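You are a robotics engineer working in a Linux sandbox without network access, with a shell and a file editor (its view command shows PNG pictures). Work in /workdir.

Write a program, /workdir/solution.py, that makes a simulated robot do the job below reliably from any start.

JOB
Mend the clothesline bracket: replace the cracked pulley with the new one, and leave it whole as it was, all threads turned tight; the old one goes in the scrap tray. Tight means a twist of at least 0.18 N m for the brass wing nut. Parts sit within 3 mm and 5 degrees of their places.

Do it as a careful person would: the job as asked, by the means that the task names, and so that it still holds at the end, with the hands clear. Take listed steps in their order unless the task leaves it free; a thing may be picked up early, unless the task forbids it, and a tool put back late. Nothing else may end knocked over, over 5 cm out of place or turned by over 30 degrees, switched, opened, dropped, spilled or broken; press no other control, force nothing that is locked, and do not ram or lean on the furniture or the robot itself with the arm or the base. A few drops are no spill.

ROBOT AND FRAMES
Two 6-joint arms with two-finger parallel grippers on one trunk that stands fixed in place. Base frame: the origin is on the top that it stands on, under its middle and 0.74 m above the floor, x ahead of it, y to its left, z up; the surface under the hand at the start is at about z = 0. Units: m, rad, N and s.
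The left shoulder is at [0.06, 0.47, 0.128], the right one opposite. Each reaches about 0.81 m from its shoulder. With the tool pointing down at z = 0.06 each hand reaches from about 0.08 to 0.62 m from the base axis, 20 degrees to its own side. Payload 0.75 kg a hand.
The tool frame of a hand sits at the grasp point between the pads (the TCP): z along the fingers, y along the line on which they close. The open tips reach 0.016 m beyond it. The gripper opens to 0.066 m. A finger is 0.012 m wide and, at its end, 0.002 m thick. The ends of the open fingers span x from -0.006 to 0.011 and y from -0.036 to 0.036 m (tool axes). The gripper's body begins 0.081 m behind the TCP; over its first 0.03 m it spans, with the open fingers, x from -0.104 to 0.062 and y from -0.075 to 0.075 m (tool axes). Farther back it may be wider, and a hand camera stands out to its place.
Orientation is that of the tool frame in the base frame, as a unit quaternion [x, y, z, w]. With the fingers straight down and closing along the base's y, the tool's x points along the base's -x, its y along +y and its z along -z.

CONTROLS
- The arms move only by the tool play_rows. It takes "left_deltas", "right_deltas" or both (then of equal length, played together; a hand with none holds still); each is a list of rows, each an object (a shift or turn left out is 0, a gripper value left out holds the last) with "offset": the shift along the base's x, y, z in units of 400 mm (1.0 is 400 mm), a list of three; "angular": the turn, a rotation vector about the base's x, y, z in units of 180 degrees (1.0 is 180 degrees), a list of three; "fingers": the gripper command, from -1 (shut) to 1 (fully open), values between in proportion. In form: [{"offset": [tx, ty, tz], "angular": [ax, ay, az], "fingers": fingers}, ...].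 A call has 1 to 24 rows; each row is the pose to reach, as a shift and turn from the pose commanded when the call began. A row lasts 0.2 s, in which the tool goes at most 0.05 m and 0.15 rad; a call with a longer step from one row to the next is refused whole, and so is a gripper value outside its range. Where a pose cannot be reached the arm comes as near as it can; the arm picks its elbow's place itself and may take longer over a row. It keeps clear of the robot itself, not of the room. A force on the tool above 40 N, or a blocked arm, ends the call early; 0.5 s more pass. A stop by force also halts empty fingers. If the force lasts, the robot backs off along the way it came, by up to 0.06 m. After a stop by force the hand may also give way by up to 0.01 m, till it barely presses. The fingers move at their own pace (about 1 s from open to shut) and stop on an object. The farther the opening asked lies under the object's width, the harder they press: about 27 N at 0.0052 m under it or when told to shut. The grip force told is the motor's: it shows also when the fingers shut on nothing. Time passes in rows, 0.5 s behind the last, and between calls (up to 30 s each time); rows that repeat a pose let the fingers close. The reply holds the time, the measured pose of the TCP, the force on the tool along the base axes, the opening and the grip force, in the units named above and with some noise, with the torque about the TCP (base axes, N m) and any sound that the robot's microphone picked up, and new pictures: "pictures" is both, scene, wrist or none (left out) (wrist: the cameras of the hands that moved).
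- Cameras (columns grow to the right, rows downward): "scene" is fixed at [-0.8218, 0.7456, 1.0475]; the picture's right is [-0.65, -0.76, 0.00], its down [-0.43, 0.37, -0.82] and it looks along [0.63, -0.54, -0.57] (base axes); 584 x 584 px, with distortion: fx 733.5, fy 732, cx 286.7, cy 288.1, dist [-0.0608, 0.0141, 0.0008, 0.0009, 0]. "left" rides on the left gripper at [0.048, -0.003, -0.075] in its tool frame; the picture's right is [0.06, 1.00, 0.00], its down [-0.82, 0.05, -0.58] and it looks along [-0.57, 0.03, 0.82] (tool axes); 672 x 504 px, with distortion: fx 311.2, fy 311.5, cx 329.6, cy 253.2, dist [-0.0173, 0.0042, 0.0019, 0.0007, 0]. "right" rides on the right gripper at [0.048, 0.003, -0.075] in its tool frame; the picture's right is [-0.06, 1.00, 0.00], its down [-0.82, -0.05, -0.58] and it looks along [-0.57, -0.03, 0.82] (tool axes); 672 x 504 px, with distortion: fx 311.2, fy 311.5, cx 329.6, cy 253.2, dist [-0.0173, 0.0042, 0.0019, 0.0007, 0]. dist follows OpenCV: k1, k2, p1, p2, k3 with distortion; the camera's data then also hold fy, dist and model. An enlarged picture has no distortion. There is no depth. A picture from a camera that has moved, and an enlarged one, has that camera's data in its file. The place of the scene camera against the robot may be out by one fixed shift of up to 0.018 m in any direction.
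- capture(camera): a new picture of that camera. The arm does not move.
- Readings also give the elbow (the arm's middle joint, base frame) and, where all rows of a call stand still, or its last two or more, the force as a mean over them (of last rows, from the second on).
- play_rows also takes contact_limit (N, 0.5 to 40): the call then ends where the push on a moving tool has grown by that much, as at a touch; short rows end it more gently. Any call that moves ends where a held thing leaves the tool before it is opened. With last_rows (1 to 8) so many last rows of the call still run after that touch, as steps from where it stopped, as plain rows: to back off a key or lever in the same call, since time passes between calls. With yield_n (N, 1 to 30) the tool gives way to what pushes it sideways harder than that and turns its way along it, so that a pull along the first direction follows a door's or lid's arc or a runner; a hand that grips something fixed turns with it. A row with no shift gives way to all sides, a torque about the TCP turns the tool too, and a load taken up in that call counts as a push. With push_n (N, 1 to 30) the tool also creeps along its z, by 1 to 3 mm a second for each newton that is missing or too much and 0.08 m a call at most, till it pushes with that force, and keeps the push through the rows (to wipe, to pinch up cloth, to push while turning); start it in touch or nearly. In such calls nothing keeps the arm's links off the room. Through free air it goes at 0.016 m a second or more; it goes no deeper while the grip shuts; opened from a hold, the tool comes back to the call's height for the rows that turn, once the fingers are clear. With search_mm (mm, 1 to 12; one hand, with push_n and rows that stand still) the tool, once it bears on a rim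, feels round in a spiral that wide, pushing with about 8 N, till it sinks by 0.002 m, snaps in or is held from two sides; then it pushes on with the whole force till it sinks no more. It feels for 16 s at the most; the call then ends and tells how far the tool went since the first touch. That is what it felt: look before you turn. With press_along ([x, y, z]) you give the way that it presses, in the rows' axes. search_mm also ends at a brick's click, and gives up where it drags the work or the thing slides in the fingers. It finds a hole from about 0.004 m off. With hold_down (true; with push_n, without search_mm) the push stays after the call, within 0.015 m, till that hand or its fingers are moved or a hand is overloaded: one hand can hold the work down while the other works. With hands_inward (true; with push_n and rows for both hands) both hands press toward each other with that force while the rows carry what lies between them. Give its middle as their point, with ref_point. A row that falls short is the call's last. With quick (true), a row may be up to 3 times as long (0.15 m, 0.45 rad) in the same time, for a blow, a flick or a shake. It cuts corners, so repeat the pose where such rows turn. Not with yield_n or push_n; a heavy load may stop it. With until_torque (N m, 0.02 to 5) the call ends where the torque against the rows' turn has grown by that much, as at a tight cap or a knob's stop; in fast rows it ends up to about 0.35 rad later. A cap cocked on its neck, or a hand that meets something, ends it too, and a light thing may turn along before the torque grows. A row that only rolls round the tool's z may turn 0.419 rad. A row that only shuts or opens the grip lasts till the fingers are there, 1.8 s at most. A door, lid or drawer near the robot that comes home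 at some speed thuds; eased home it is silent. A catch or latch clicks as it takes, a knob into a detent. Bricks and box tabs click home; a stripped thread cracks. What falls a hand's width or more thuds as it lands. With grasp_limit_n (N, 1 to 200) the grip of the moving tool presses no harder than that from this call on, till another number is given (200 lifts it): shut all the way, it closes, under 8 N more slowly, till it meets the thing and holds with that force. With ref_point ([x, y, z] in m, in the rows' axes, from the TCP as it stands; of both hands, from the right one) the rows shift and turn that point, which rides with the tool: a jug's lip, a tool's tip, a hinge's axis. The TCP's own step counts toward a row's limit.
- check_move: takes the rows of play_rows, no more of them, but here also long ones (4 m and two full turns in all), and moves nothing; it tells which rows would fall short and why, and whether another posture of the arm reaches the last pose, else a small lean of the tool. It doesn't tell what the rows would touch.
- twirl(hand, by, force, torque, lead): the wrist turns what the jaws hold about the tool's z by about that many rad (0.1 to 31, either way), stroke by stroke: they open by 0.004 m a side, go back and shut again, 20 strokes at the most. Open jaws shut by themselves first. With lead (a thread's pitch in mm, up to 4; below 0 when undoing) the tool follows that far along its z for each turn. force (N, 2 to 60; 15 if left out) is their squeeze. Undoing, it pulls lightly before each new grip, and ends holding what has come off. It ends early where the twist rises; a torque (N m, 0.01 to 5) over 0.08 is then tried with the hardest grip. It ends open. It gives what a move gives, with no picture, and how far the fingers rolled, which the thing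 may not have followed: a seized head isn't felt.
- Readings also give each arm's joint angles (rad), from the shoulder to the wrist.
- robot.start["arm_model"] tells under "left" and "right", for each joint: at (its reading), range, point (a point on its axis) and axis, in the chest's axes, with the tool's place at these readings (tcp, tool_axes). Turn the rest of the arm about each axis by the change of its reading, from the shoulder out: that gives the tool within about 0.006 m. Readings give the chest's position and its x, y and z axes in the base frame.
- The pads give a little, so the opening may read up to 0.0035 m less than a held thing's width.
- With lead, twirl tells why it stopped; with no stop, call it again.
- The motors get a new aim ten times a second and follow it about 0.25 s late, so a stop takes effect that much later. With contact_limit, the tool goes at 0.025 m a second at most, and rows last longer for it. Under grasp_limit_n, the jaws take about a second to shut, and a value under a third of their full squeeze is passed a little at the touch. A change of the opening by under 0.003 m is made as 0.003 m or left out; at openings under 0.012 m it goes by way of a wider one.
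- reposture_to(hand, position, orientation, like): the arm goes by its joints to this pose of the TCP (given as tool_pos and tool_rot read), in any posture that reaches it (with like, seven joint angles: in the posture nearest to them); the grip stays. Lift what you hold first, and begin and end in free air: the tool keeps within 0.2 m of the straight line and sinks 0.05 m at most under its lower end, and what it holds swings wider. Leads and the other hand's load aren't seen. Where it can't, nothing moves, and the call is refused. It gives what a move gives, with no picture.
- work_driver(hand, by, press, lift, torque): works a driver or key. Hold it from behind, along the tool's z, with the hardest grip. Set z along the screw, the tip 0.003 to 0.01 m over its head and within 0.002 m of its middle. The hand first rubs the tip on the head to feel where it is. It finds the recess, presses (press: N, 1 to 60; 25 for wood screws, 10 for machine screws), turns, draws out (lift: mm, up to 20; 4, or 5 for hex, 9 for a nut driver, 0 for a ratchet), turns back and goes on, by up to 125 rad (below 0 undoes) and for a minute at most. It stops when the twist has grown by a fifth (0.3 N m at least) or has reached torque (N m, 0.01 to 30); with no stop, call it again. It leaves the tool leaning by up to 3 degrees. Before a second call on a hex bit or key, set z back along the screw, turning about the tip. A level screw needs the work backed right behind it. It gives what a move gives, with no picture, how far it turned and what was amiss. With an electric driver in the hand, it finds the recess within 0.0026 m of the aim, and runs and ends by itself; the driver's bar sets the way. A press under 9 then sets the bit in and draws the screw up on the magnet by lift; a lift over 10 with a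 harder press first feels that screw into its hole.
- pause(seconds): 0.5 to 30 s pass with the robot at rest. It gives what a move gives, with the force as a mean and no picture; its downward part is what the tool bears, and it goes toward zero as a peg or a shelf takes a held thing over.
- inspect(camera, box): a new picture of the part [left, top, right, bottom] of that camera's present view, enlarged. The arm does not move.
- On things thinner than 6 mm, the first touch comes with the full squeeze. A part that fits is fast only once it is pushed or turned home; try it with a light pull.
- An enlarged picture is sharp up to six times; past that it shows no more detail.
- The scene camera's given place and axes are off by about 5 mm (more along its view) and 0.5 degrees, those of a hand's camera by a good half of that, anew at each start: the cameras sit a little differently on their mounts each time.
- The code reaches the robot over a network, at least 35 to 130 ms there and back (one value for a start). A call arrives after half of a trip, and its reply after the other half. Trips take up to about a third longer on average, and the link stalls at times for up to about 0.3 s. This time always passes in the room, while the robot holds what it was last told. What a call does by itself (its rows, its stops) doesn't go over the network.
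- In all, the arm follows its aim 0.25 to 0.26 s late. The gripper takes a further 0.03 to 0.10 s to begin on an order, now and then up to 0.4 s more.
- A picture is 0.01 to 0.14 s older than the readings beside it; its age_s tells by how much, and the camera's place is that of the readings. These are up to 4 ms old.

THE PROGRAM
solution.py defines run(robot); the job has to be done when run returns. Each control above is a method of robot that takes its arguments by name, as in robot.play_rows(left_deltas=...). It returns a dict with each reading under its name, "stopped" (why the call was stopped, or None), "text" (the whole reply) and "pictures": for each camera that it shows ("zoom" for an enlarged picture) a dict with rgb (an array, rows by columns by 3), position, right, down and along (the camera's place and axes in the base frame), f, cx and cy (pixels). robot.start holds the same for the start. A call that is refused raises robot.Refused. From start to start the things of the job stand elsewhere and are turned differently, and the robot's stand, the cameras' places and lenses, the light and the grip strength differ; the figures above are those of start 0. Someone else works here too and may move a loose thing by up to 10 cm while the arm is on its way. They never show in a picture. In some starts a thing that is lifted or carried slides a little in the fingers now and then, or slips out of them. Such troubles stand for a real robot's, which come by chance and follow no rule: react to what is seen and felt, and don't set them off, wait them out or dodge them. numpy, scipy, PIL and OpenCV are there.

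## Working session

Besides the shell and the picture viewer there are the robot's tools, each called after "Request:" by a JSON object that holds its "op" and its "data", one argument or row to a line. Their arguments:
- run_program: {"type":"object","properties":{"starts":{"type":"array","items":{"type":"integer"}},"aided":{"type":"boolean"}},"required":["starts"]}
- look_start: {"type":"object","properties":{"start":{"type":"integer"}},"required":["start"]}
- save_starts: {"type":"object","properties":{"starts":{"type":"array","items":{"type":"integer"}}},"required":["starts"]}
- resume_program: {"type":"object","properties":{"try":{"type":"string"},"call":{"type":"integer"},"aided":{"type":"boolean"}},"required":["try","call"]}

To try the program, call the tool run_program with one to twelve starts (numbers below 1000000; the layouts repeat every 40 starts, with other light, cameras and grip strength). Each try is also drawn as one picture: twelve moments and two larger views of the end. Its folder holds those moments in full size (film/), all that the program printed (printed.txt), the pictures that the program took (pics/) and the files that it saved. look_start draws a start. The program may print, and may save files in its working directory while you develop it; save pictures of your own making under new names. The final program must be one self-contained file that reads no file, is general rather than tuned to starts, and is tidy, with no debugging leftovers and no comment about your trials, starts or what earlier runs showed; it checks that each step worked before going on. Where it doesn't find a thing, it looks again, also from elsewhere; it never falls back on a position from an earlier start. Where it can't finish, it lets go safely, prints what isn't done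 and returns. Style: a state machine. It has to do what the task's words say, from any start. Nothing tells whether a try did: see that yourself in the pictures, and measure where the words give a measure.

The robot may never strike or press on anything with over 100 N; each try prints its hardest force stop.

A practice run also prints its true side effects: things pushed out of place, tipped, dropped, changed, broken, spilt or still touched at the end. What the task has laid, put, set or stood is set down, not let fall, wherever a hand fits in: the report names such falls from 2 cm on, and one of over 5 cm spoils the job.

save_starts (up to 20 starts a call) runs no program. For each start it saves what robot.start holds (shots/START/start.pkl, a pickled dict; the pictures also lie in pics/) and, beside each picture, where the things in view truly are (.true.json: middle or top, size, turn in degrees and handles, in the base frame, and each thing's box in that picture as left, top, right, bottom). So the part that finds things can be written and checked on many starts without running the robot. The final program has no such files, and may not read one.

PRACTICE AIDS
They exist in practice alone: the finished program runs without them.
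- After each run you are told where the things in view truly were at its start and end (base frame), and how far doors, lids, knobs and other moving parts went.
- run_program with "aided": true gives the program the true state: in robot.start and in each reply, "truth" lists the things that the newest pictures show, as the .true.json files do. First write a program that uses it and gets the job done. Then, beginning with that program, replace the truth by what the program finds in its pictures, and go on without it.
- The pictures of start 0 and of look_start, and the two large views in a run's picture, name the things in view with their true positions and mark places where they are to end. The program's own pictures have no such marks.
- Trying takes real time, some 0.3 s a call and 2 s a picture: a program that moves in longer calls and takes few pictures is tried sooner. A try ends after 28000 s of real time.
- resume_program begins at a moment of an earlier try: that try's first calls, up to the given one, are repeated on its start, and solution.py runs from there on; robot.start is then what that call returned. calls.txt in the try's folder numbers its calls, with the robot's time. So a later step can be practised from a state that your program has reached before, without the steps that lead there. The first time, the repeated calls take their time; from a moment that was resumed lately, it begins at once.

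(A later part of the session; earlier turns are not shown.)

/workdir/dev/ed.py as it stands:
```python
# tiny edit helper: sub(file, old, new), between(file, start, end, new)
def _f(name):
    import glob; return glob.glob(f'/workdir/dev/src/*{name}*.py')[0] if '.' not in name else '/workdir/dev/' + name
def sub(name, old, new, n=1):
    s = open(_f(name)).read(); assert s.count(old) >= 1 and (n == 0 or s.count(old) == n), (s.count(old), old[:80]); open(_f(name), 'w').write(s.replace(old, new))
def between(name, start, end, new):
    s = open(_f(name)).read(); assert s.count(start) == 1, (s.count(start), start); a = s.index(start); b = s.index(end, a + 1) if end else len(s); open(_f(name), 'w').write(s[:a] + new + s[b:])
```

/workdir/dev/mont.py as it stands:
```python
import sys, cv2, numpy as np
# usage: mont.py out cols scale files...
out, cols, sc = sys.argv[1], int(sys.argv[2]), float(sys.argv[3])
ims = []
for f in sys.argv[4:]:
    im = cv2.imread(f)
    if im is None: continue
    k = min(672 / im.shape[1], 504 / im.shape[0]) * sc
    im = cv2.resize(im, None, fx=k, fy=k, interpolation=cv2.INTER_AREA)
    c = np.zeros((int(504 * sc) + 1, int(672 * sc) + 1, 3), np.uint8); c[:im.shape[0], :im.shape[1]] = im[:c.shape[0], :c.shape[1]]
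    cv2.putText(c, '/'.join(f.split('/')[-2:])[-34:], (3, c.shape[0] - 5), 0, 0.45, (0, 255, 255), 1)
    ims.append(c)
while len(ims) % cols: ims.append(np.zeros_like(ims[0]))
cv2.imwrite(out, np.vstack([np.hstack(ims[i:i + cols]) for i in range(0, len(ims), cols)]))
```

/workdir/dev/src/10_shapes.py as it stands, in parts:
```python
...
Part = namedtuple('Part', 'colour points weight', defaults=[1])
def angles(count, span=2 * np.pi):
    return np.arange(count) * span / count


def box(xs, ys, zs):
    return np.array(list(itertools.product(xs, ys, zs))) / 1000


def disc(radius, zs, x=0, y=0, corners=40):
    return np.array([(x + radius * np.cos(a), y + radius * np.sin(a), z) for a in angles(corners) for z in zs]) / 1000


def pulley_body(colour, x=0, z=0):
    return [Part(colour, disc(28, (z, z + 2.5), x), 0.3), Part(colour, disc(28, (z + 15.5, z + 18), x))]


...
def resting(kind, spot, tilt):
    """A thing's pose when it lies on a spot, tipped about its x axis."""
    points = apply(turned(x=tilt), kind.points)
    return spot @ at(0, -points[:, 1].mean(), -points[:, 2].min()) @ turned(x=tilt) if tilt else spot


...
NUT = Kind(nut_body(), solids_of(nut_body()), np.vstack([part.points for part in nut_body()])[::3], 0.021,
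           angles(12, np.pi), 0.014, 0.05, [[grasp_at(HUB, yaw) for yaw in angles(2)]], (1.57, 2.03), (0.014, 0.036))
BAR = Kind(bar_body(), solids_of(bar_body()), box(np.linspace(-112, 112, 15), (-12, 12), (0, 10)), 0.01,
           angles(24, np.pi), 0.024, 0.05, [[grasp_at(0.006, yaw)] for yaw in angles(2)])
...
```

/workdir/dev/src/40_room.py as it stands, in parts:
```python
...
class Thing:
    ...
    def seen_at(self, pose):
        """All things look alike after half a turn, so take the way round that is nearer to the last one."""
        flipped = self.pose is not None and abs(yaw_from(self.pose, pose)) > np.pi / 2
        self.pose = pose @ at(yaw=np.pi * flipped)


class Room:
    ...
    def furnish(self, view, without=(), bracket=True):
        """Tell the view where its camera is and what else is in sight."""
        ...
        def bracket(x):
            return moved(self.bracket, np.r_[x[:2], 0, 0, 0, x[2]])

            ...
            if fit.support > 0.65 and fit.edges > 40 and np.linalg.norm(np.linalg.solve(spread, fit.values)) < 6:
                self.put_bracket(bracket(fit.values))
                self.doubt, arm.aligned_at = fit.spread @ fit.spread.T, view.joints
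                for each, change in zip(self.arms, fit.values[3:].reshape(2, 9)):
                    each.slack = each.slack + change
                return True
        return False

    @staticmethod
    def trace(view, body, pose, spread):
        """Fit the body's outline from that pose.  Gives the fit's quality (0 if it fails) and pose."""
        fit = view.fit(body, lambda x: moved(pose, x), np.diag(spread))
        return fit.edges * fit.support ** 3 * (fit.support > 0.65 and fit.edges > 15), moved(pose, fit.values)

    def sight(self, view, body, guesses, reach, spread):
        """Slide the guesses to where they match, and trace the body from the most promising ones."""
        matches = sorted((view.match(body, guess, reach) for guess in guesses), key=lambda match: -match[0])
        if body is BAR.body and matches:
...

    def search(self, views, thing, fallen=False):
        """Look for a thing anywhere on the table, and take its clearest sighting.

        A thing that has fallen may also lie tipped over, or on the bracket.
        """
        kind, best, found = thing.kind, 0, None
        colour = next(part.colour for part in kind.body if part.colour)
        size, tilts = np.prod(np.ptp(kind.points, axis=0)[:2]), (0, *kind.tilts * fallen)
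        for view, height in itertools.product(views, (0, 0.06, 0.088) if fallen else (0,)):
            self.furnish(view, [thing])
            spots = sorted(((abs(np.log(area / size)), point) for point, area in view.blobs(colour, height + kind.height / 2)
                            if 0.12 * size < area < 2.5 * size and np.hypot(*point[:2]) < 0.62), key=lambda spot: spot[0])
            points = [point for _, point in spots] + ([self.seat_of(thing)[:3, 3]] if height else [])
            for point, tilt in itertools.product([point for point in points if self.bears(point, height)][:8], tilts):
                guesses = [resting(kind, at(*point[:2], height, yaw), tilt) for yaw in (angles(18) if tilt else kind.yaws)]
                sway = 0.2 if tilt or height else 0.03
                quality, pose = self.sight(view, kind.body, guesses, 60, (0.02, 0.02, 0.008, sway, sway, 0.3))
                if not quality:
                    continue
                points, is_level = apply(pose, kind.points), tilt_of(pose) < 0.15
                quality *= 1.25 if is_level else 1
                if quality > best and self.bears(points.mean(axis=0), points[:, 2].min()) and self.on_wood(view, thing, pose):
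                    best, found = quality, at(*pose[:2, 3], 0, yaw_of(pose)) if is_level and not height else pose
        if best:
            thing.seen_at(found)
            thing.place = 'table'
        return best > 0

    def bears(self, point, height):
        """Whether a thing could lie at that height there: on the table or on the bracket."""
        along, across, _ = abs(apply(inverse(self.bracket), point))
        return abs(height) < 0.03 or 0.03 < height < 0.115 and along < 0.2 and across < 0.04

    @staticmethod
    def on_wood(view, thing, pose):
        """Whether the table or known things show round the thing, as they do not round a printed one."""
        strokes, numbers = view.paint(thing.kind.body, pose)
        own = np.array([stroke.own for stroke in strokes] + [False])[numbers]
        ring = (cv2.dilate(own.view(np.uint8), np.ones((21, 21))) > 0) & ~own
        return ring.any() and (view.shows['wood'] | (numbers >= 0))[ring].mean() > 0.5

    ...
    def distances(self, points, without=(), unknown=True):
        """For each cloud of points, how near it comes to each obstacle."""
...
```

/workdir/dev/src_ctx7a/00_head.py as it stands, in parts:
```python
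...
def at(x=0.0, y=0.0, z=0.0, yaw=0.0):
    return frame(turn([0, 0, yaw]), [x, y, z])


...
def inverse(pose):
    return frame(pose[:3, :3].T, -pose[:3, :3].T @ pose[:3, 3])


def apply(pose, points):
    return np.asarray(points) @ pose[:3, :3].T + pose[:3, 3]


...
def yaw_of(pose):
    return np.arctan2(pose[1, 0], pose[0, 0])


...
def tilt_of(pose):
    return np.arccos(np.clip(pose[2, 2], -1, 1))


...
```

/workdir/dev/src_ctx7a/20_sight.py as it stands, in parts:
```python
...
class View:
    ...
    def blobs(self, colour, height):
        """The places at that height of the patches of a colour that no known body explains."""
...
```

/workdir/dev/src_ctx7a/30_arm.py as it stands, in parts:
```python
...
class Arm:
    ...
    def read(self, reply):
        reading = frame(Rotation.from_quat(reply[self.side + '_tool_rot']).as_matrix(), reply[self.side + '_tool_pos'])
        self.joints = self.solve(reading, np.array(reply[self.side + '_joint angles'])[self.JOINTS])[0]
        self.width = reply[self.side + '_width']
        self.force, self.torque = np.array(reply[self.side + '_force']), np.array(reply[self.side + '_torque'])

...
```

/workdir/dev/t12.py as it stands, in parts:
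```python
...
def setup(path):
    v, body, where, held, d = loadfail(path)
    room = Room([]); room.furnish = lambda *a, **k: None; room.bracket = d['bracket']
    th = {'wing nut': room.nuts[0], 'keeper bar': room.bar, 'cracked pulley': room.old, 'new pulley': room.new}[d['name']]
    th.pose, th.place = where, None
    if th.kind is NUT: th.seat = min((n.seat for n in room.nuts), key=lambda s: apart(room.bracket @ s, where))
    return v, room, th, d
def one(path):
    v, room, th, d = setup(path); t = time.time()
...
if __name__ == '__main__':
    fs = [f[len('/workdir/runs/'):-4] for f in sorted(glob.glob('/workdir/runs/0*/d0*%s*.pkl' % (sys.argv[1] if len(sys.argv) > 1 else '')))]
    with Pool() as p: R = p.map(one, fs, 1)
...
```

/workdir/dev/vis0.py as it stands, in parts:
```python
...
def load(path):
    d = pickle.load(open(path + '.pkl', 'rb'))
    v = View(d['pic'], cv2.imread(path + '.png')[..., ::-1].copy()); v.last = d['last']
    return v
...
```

```bash
cd /tmp/bash_jobs.1000/73b7110fb68e; cat stderr | tail -5; sed 's/028_start//; s/true //' stdout | cut -c1-110
```

```text
real	11m42.876s
user	23m8.682s
sys	0m0.575s
ok  106/d0157_wing_0        [101 133  99] t  0 | t  1 err [12 -3 -3]  15s
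ok  106/d0161_wing_1        [101 133  99] t  0 | t  1 err [13 -3 -4]  14s
ok  106/d0165_wing_2        [101 133  99] t  0 | t  1 err [13 -3 -4]  15s
BAD 106/d0302_wing_0        [ 54 -23   7] t 90 | t  7 err [ 57 152  99]  22s
BAD 106/d0306_wing_1        [ 54 -23   7] t 90 | t  0 err [ 60 162  90]  14s
BAD 106/d0312_wing_2        [ 54 -23   7] t 90 | t  0 err [ 60 163  90]  16s
BAD 106/d0371_cracked_0     [200  97  19] t 24 | t 25 err [ 22   4 -17]  2s
ok  106/d0375_cracked_1     [200  97  19] t 24 | t 22 err [12  1  0]  2s
ok  106/d0379_cracked_2     [200  97  19] t 24 | t 24 err [12  1 -1]  2s
ok  106/d0417_new_0         [262 -68   9] t  0 | t  0 err [13 -7  0]  2s
ok  106/d0423_new_1         [262 -68   9] t  0 | t  0 err [ 9 -2  0]  1s
ok  106/d0427_new_2         [262 -68   9] t  0 | t  0 err [ 9 -2  0]  1s
BAD 112/d0157_wing_0        [132 258   6] t116 | t 97 err [ 7  3 -3]  24s
ok  112/d0161_wing_1        [132 258   6] t116 | t106 err [5 2 2]  12s
ok  112/d0165_wing_2        [132 258   6] t116 | t104 err [5 2 0]  14s
BAD 112/d0303_wing_0        [246  69   6] t116 | t115 err [-107  190   -1]  34s
ok  112/d0307_wing_1        [246  69   6] t116 | t127 err [ 8 -4 -2]  20s
MISS112/d0312_wing_2        [246  69   6] t116 18s
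ok  112/d0368_cracked_0     [205 155  68] t  0 | t  7 err [10 -1 -3]  7s
ok  112/d0372_cracked_1     [205 155  68] t  0 | t  7 err [10  0 -5]  5s
ok  112/d0376_cracked_2     [205 155  68] t  0 | t  7 err [10  0 -5]  5s
ok  41/d0158_wing_0         [ 195 -195  105] t  0 | t  3 err [ 5  2 -5]  17s
BAD 41/d0162_wing_1         [ 195 -195  105] t  0 | t152 err [  8   2 -13]  20s
ok  41/d0166_wing_2         [ 195 -195  105] t  0 | t  1 err [ 5  2 -4]  21s
BAD 41/d0294_wing_0         [329 -37   6] t116 | t  7 err [-128 -160   93]  22s
ok  41/d0298_wing_1         [329 -37   6] t116 | t110 err [4 5 1]  12s
ok  41/d0302_wing_2         [329 -37   6] t116 | t107 err [4 5 1]  12s
MISS41/d0359_cracked_0      [196 -80  83] t 90 6s
MISS41/d0363_cracked_1      [196 -80  83] t 90 4s
MISS41/d0367_cracked_2      [196 -80  83] t 90 6s
ok  42/d0168_wing_0         [ 205 -282    7] t 90 | t 91 err [ 3 -1  2]  20s
ok  42/d0172_wing_1         [ 205 -282    7] t 90 | t 95 err [ 1 -2 13]  13s
ok  42/d0176_wing_2         [ 205 -282    7] t 90 | t 94 err [ 0 -2 13]  11s
BAD 42/d0328_wing_0         [ 76 -49   7] t 90 | t100 err [  95 -176   59]  29s
ok  42/d0332_wing_1         [ 76 -49   7] t 90 | t 93 err [5 7 7]  13s
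ok  42/d0336_wing_2         [ 76 -49   7] t 90 | t 90 err [6 7 4]  10s
BAD 42/d0358_keeper_0       [ 301 -117    5] t  0 | t  4 err [-98  86  44]  5s
MISS42/d0364_keeper_1       [ 301 -117    5] t  0 1s
MISS42/d0370_keeper_2       [ 301 -117    5] t  0 3s
ok  42/d0401_cracked_0      [ 195 -105   68] t  0 | t  1 err [ 8  3 -1]  4s
BAD 42/d0405_cracked_1      [ 195 -105   68] t  0 | t  0 err [  8   3 -59]  4s
ok  42/d0409_cracked_2      [ 195 -105   68] t  0 | t  1 err [ 7  3 -1]  5s
ok  45/d0166_wing_0         [ 295 -281    7] t 90 | t 87 err [ 3  0 -2]  13s
ok  45/d0170_wing_1         [ 295 -281    7] t 90 | t 91 err [-1  0  7]  2s
ok  45/d0174_wing_2         [ 295 -281    7] t 90 | t 86 err [-1  1  7]  2s
BAD 45/d0315_wing_0         [102 -96  11] t  0 | t  0 err [ 196 -181    0]  20s
ok  45/d0319_wing_1         [102 -96  11] t  0 | t  0 err [3 2 0]  10s
ok  45/d0323_wing_2         [102 -96  11] t  0 | t  0 err [4 2 0]  13s
ok  45/d0346_keeper_0       [ 195 -110  107] t  0 | t  1 err [-1  3  1]  4s
ok  45/d0350_keeper_1       [ 195 -110  107] t  0 | t  1 err [-1  3  1]  5s
ok  45/d0354_keeper_2       [ 195 -110  107] t  0 | t  1 err [-1  3  1]  4s
ok  46/d0161_wing_0         [ 124 -219    7] t 90 | t 91 err [ 3 -1  1]  15s
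ok  46/d0165_wing_1         [ 124 -219    7] t 90 | t 87 err [3 0 1]  12s
ok  46/d0169_wing_2         [ 124 -219    7] t 90 | t 85 err [2 0 2]  11s
ok  46/d0306_wing_0         [195 -15 105] t  0 | t  1 err [ 4  4 -2]  22s
ok  46/d0310_wing_1         [195 -15 105] t  0 | t  0 err [ 4  4 -4]  22s
ok  46/d0314_wing_2         [195 -15 105] t  0 | t  1 err [ 4  4 -3]  23s
ok  46/d0335_keeper_0       [ 141 -105    5] t  0 | t  0 err [4 5 0]  8s
ok  46/d0339_keeper_1       [ 141 -105    5] t  0 | t  0 err [3 6 0]  6s
ok  46/d0343_keeper_2       [ 141 -105    5] t  0 | t  0 err [3 6 0]  6s
ok  46/d0372_cracked_0      [ 136 -122   19] t180 | t  0 err [  5   5 -10]  2s
ok  46/d0376_cracked_1      [ 136 -122   19] t180 | t  0 err [  2   7 -10]  2s
BAD 46/d0380_cracked_2      [ 136 -122   19] t180 | t 20 err [3 6 3]  2s
MISS46/d0425_new_0          [ 237 -122   28] t 90 4s
MISS46/d0429_new_1          [ 237 -122   28] t 90 4s
MISS46/d0434_new_2          [ 237 -122   28] t 90 3s
ok  47/d0171_wing_0         [ 162 -188    7] t 90 | t 84 err [12 -2 -4]  22s
ok  47/d0175_wing_1         [ 162 -188    7] t 90 | t 84 err [10 -2  3]  12s
ok  47/d0180_wing_2         [ 162 -188    7] t 90 | t 84 err [10 -2  4]  10s
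BAD 47/d0338_wing_0         [339 -29   7] t 90 | t 92 err [-164 -155    3]  22s
ok  47/d0342_wing_1         [339 -29   7] t 90 | t 90 err [13  1  2]  11s
ok  47/d0346_wing_2         [339 -29   7] t 90 | t 86 err [11 -1  1]  7s
ok  47/d0407_cracked_0      [ 303 -113    9] t180 | t  0 err [14  2  0]  4s
ok  47/d0411_cracked_1      [ 303 -113    9] t180 | t  0 err [12  0  0]  2s
ok  47/d0415_cracked_2      [ 303 -113    9] t180 | t  0 err [12  0  0]  2s
ok  47/d0463_new_0          [ 195 -105   68] t  0 | t  3 err [12  2 -1]  4s
ok  47/d0467_new_1          [ 195 -105   68] t  0 | t  1 err [13  2 -2]  4s
ok  47/d0471_new_2          [ 195 -105   68] t  0 | t  2 err [13  2 -2]  5s
ok  48/d0162_wing_0         [ 195 -302   11] t  0 | t  0 err [ 6 -2  0]  18s
ok  48/d0166_wing_1         [ 195 -302   11] t  0 | t  0 err [ 6 -2 -1]  13s
ok  48/d0170_wing_2         [ 195 -302   11] t  0 | t  0 err [ 7 -3  0]  12s
ok  48/d0318_wing_0         [132 -25   7] t 90 | t 94 err [8 4 5]  23s
BAD 48/d0322_wing_1         [132 -25   7] t 90 | t110 err [5 2 4]  16s
ok  48/d0326_wing_2         [132 -25   7] t 90 | t 95 err [5 2 5]  18s
BAD 48/d0387_cracked_0      [ 202 -123   82] t 90 | t 55 err [ 25  -3 -53]  4s
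ok  48/d0391_cracked_1      [ 202 -123   82] t 90 | t 89 err [ 6  2 -1]  4s
BAD 48/d0395_cracked_2      [ 202 -123   82] t 90 | t 56 err [ 27   0 -43]  4s
ok  49/d0158_wing_0         [ 195 -195  105] t  0 | t  1 err [ 2  1 -5]  15s
ok  49/d0162_wing_1         [ 195 -195  105] t  0 | t  1 err [ 3  1 -8]  18s
ok  49/d0166_wing_2         [ 195 -195  105] t  0 | t  1 err [ 2  2 -3]  19s
BAD 49/d0296_wing_0         [131 -15   6] t116 | t  6 err [  66 -176   97]  22s
ok  49/d0300_wing_1         [131 -15   6] t116 | t114 err [-4  5  8]  14s
ok  49/d0304_wing_2         [131 -15   6] t116 | t109 err [-4  5  7]  12s
MISS49/d0327_keeper_0       [ 113 -102    5] t  0 9s
ok  49/d0331_keeper_1       [ 113 -102    5] t  0 | t  0 err [1 4 0]  5s
ok  49/d0335_keeper_2       [ 113 -102    5] t  0 | t  0 err [1 4 0]  4s
MISS49/d0364_cracked_0      [145 -44  28] t 90 2s
BAD 49/d0368_cracked_1      [145 -44  28] t 90 | t 63 err [-2  5 -5]  2s
BAD 49/d0373_cracked_2      [145 -44  28] t 90 | t 64 err [-2  7 -5]  2s
ok  49/d0426_new_0          [ 264 -194    9] t  0 | t  0 err [2 5 0]  3s
ok  49/d0430_new_1          [ 264 -194    9] t  0 | t  0 err [-2  9  0]  2s
ok  49/d0434_new_2          [ 264 -194    9] t  0 | t  0 err [-3  8  0]  2s
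MISS50/d0158_wing_0         [  89 -198    7] t 90 19s
ok  50/d0162_wing_1         [  89 -198    7] t 90 | t 93 err [0 1 7]  12s
ok  50/d0166_wing_2         [  89 -198    7] t 90 | t 95 err [-1  1  8]  11s
BAD 50/d0295_wing_0         [192 -28 103] t 62 | t149 err [ 8  6 -5]  23s
BAD 50/d0299_wing_1         [192 -28 103] t 62 | t152 err [ 8  6 -6]  24s
MISS50/d0303_wing_2         [192 -28 103] t 62 24s
ok  50/d0364_cracked_0      [ 195 -105   68] t  0 | t  1 err [4 3 0]  5s
ok  50/d0368_cracked_1      [ 195 -105   68] t  0 | t  2 err [ 4  3 -1]  5s
ok  50/d0372_cracked_2      [ 195 -105   68] t  0 | t  1 err [ 4  3 -1]  5s
BAD 51/d0163_wing_0         [ 202 -185   99] t  0 | t147 err [  5   2 -11]  15s
BAD 51/d0167_wing_1         [ 202 -185   99] t  0 | t159 err [  5   2 -10]  16s
BAD 51/d0171_wing_2         [ 202 -185   99] t  0 | t160 err [ 4  2 -6]  18s
BAD 51/d0307_wing_0         [330 -12   7] t 90 | t  9 err [-125 -169   90]  23s
ok  51/d0311_wing_1         [330 -12   7] t 90 | t 89 err [1 5 3]  12s
ok  51/d0315_wing_2         [330 -12   7] t 90 | t 92 err [ 1  5 -2]  3s
ok  51/d0337_keeper_0       [ 257 -103    5] t  0 | t  0 err [2 6 0]  7s
ok  51/d0341_keeper_1       [ 257 -103    5] t  0 | t  0 err [2 6 0]  3s
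ok  51/d0345_keeper_2       [ 257 -103    5] t  0 | t  0 err [2 6 0]  2s
ok  51/d0376_cracked_0      [ 195 -105   68] t  0 | t  4 err [ 2  6 -1]  5s
ok  51/d0380_cracked_1      [ 195 -105   68] t  0 | t  1 err [ 1  6 -1]  5s
ok  51/d0384_cracked_2      [ 195 -105   68] t  0 | t  1 err [ 1  6 -1]  4s
ok  92/d0174_wing_0         [ 407 -218    6] t116 | t113 err [-7  3  5]  12s
ok  92/d0178_wing_1         [ 407 -218    6] t116 | t105 err [-4  3 -1]  4s
ok  92/d0182_wing_2         [ 407 -218    6] t116 | t105 err [-5  3  2]  4s
ok  92/d0349_wing_0         [295 -15 105] t  0 | t  7 err [-1  8 -2]  24s
BAD 92/d0353_wing_1         [295 -15 105] t  0 | t113 err [ 107 -197  -96]  21s
ok  92/d0357_wing_2         [295 -15 105] t  0 | t  8 err [-2  7 -1]  19s
ok  92/d0415_cracked_0      [ 295 -105   68] t  0 | t  3 err [-3  6 -1]  5s
ok  92/d0419_cracked_1      [ 295 -105   68] t  0 | t  2 err [-3  6 -1]  6s
ok  92/d0423_cracked_2      [ 295 -105   68] t  0 | t  1 err [-3  6 -1]  7s
Counter({'ok  ': 92, 'BAD ': 27, 'MISS': 13}) 10.522727272727273
```

```bash
cd /tmp; f=""; for n in 41_d0162_wing_1 51_d0163_wing_0 51_d0171_wing_2 50_d0299_wing_1 50_d0303_wing_2 112_d0312_wing_2 50_d0158_wing_0 41_d0363_cracked_1 41_d0367_cracked_2 46_d0429_new_1 46_d0434_new_2 48_d0387_cracked_0 48_d0395_cracked_2 49_d0368_cracked_1 42_d0405_cracked_1 46_d0380_cracked_2 42_d0358_keeper_0 42_d0364_keeper_1 42_d0370_keeper_2 49_d0327_keeper_0; do cp d_028_start$n.png $n.png; f="$f $n.png"; done; python3 /workdir/dev/mont.py /workdir/pics/v.png 5 1 $f
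```

```text
(no output)
```

View /workdir/pics/v.png

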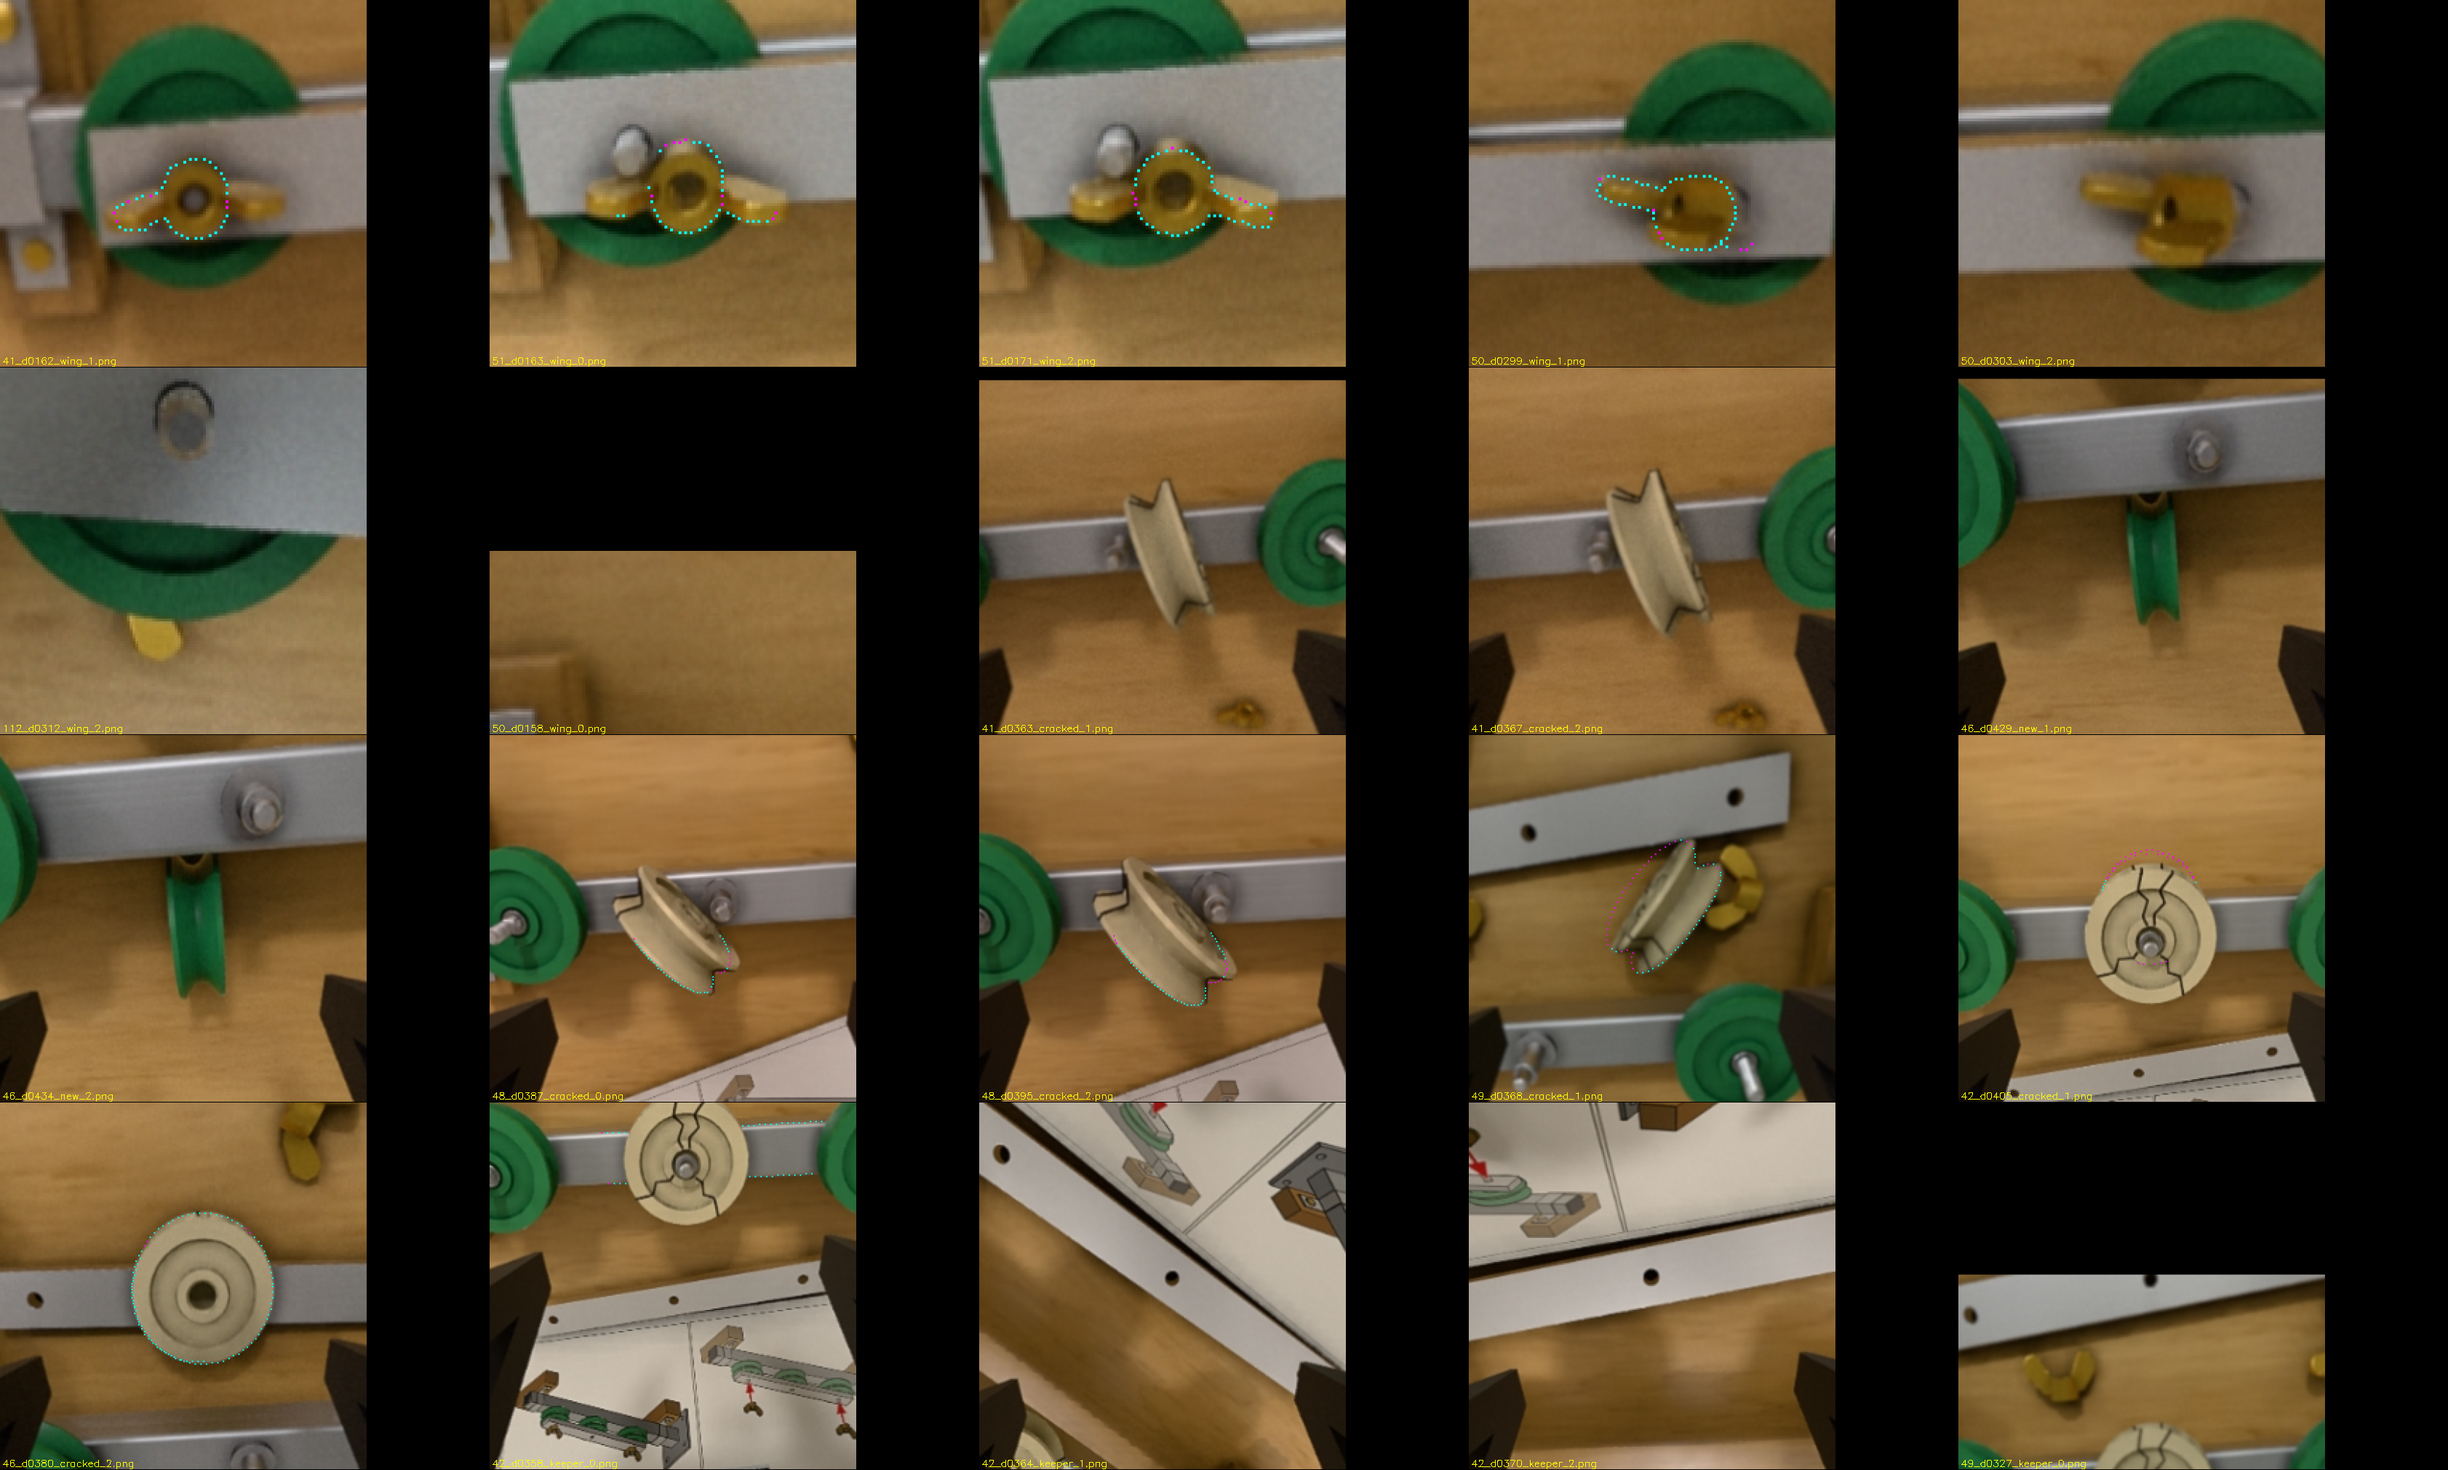

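```bash
cd /workdir/dev; python3 - <<'E'
from ed import *
sub('shapes', """    return [Part(colour, disc(28, (z, z + 2.5), x), 0.3), Part(colour, disc(28, (z + 15.5, z + 18), x))]
""", """    return [Part(colour, np.vstack([disc(28, (z + face, z + face + 2.5), x), disc(20, (z + 9,), x)]), weight)
            for face, weight in ((0, 0.3), (15.5, 1))]
""")
between('room', "    def search(self, views, thing, fallen=False):", "    @staticmethod\n    def on_wood", '''    def search(self, views, thing, fallen=False):
        """Look for a thing anywhere on the table, and take its clearest sighting.

        A thing that has fallen may also lie tipped over, or on the bracket.
        """
        kind, best, found = thing.kind, 0, None
        colour = next(part.colour for part in kind.body if part.colour)
        size, tilts = np.prod(np.ptp(kind.points, axis=0)[:2]), (0, *kind.tilts * fallen)
        for view, height in itertools.product(views, (0, 0.06, 0.088) if fallen else (0,)):
            self.furnish(view, [thing])
            spots = sorted(((abs(np.log(area / size)), point) for point, area in view.blobs(colour, height + kind.height / 2)
                            if 0.12 * size < area < 2.5 * size and np.hypot(*point[:2]) < 0.62), key=lambda spot: spot[0])
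            points = [thing.pose[:3, 3]] * fallen + [point for _, point in spots]
            for point, tilt in itertools.product([point for point in points if self.bears(point, height)][:8], tilts):
                guesses = [resting(kind, at(*point[:2], height, yaw), tilt) for yaw in (angles(18) if tilt else kind.yaws)]
                sway = 0.15 if tilt or height else 0.03
                quality, pose = self.sight(view, kind.body, guesses, 60, (0.02, 0.02, 0.008, sway, sway, 0.3))
                is_level = quality and tilt_of(pose) < 0.15
                quality *= 1.25 if is_level else 1
                if quality > best and self.may_lie(thing, pose) and self.on_wood(view, thing, pose):
                    best, found = quality, at(*pose[:2, 3], 0, yaw_of(pose)) if is_level and not height else pose
        if best:
            thing.seen_at(found)
            thing.place = 'table'
        return best > 0

    def bears(self, point, height):
        """Whether there is something to lie on at that height there: the table or the bracket."""
        along, across, _ = abs(apply(inverse(self.bracket), point))
        return abs(height) < 0.03 or 0.03 < height < 0.115 and along < 0.2 and across < 0.04

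    def may_lie(self, thing, pose):
        """Whether the thing could be at rest at that pose, and not inside another one."""
        points = apply(pose, thing.kind.points)
        solid_enough = thing is self.tray or self.distances(points[None], [thing], False).min() > -0.009
        return solid_enough and tilt_of(pose) < 2.3 and self.bears(points.mean(axis=0), points[:, 2].min())

''')
E
python3 - <<'E'
s = open('/workdir/dev/t12.py').read()
s = s.replace("    return v, room, th, d\n", """    for n, x in zip(room.nuts, (0, 1)): n.place = None
    first = sorted(glob.glob('/workdir/runs/' + path.split('/')[0] + '/d0*wing_2.pkl'))
    for b, w in v.below:
        for o in room.things:
            if o is not th and len(b) == len(o.kind.body) and b[-1].colour == o.kind.body[-1].colour and np.allclose(b[0].points[0], o.kind.body[0].points[0]): o.pose, o.place = w, 'table'
    if th.kind is NUT and first and int(path.split('/')[1][1:5]) > 250:
        c = pickle.load(open(first[0], 'rb'))['truth']['centre']; v.below.append(([Part('brass', disc(27, (-8, 10)))], at(*c)))
    return v, room, th, d
""").replace("fs = [f[len('/workdir/runs/'):-4] for f in sorted(glob.glob('/workdir/runs/0*/d0*%s*.pkl' % (sys.argv[1] if len(sys.argv) > 1 else '')))]",
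 "import re; fs = [f[len('/workdir/runs/'):-4] for f in sorted(glob.glob('/workdir/runs/0*/d0*.pkl')) if re.search(sys.argv[1], f)]")
open('/workdir/dev/t12.py', 'w').write(s)
E
time python3 t12.py 'cracked|new|keeper' | sed 's/028_start//; s/true //' | cut -c1-110
```

```text
BAD 106/d0371_cracked_0     [200  97  19] t 24 | t 25 err [ 21   3 -15]  2s
BAD 106/d0379_cracked_2     [200  97  19] t 24 | t  0 err [ 12   1 -10]  3s
BAD 112/d0372_cracked_1     [205 155  68] t  0 | t  0 err [ 12   0 -59]  6s
BAD 42/d0358_keeper_0       [ 301 -117    5] t  0 | t  4 err [-98  86  45]  6s
MISS42/d0364_keeper_1       [ 301 -117    5] t  0 2s
MISS42/d0370_keeper_2       [ 301 -117    5] t  0 5s
BAD 42/d0405_cracked_1      [ 195 -105   68] t  0 | t  0 err [  8   2 -59]  5s
BAD 47/d0471_new_2          [ 195 -105   68] t  0 | t  0 err [ 13   2 -59]  6s
MISS49/d0327_keeper_0       [ 113 -102    5] t  0 9s
BAD 50/d0368_cracked_1      [ 195 -105   68] t  0 | t  0 err [  5   3 -59]  5s
Counter({'ok  ': 50, 'BAD ': 7, 'MISS': 3}) 4.85
real	2m28.979s
user	4m50.801s
sys	0m0.549s
```

```bash
cd /workdir/dev; python3 - <<'E'
from ed import *
sub('room', "if is_level and not height else pose", "if is_level and pose[2, 3] < 0.03 else pose")
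sub('room', ".min() > -0.009", ".min() > -0.007")
sub('shapes', "box(np.linspace(-112, 112, 15), (-12, 12), (0, 10))", "box(np.linspace(-112, 112, 15), (-12, 0, 12), (0, 10))")
E
time python3 t12.py '(41|49|50|51|112|106|48|92)/.*wing_[01]|42/.*keeper_0' | sed 's/028_start//; s/true //' | cut -c1-110
```

```text
MISS106/d0302_wing_0        [ 54 -23   7] t 90 21s
MISS106/d0306_wing_1        [ 54 -23   7] t 90 14s
BAD 112/d0303_wing_0        [246  69   6] t116 | t111 err [-62 208  60]  30s
BAD 41/d0294_wing_0         [329 -37   6] t116 | t  0 err [5 7 5]  31s
MISS42/d0358_keeper_0       [ 301 -117    5] t  0 5s
MISS50/d0158_wing_0         [  89 -198    7] t 90 19s
MISS50/d0295_wing_0         [192 -28 103] t 62 27s
BAD 50/d0299_wing_1         [192 -28 103] t 62 | t 22 err [4 7 7]  26s
Counter({'ok  ': 25, 'MISS': 5, 'BAD ': 3}) 18.484848484848484
real	5m9.058s
user	10m6.875s
sys	0m0.424s
```

```bash
cd /tmp; f=""; for n in 106_d0302_wing_0 106_d0306_wing_1 112_d0303_wing_0 41_d0294_wing_0 50_d0295_wing_0 50_d0299_wing_1 48_d0322_wing_1 49_d0296_wing_0; do cp d_028_start$n.png $n.png; f="$f $n.png"; done; python3 /workdir/dev/mont.py /workdir/pics/v.png 4 0.45 $f
```

```text
(no output)
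```

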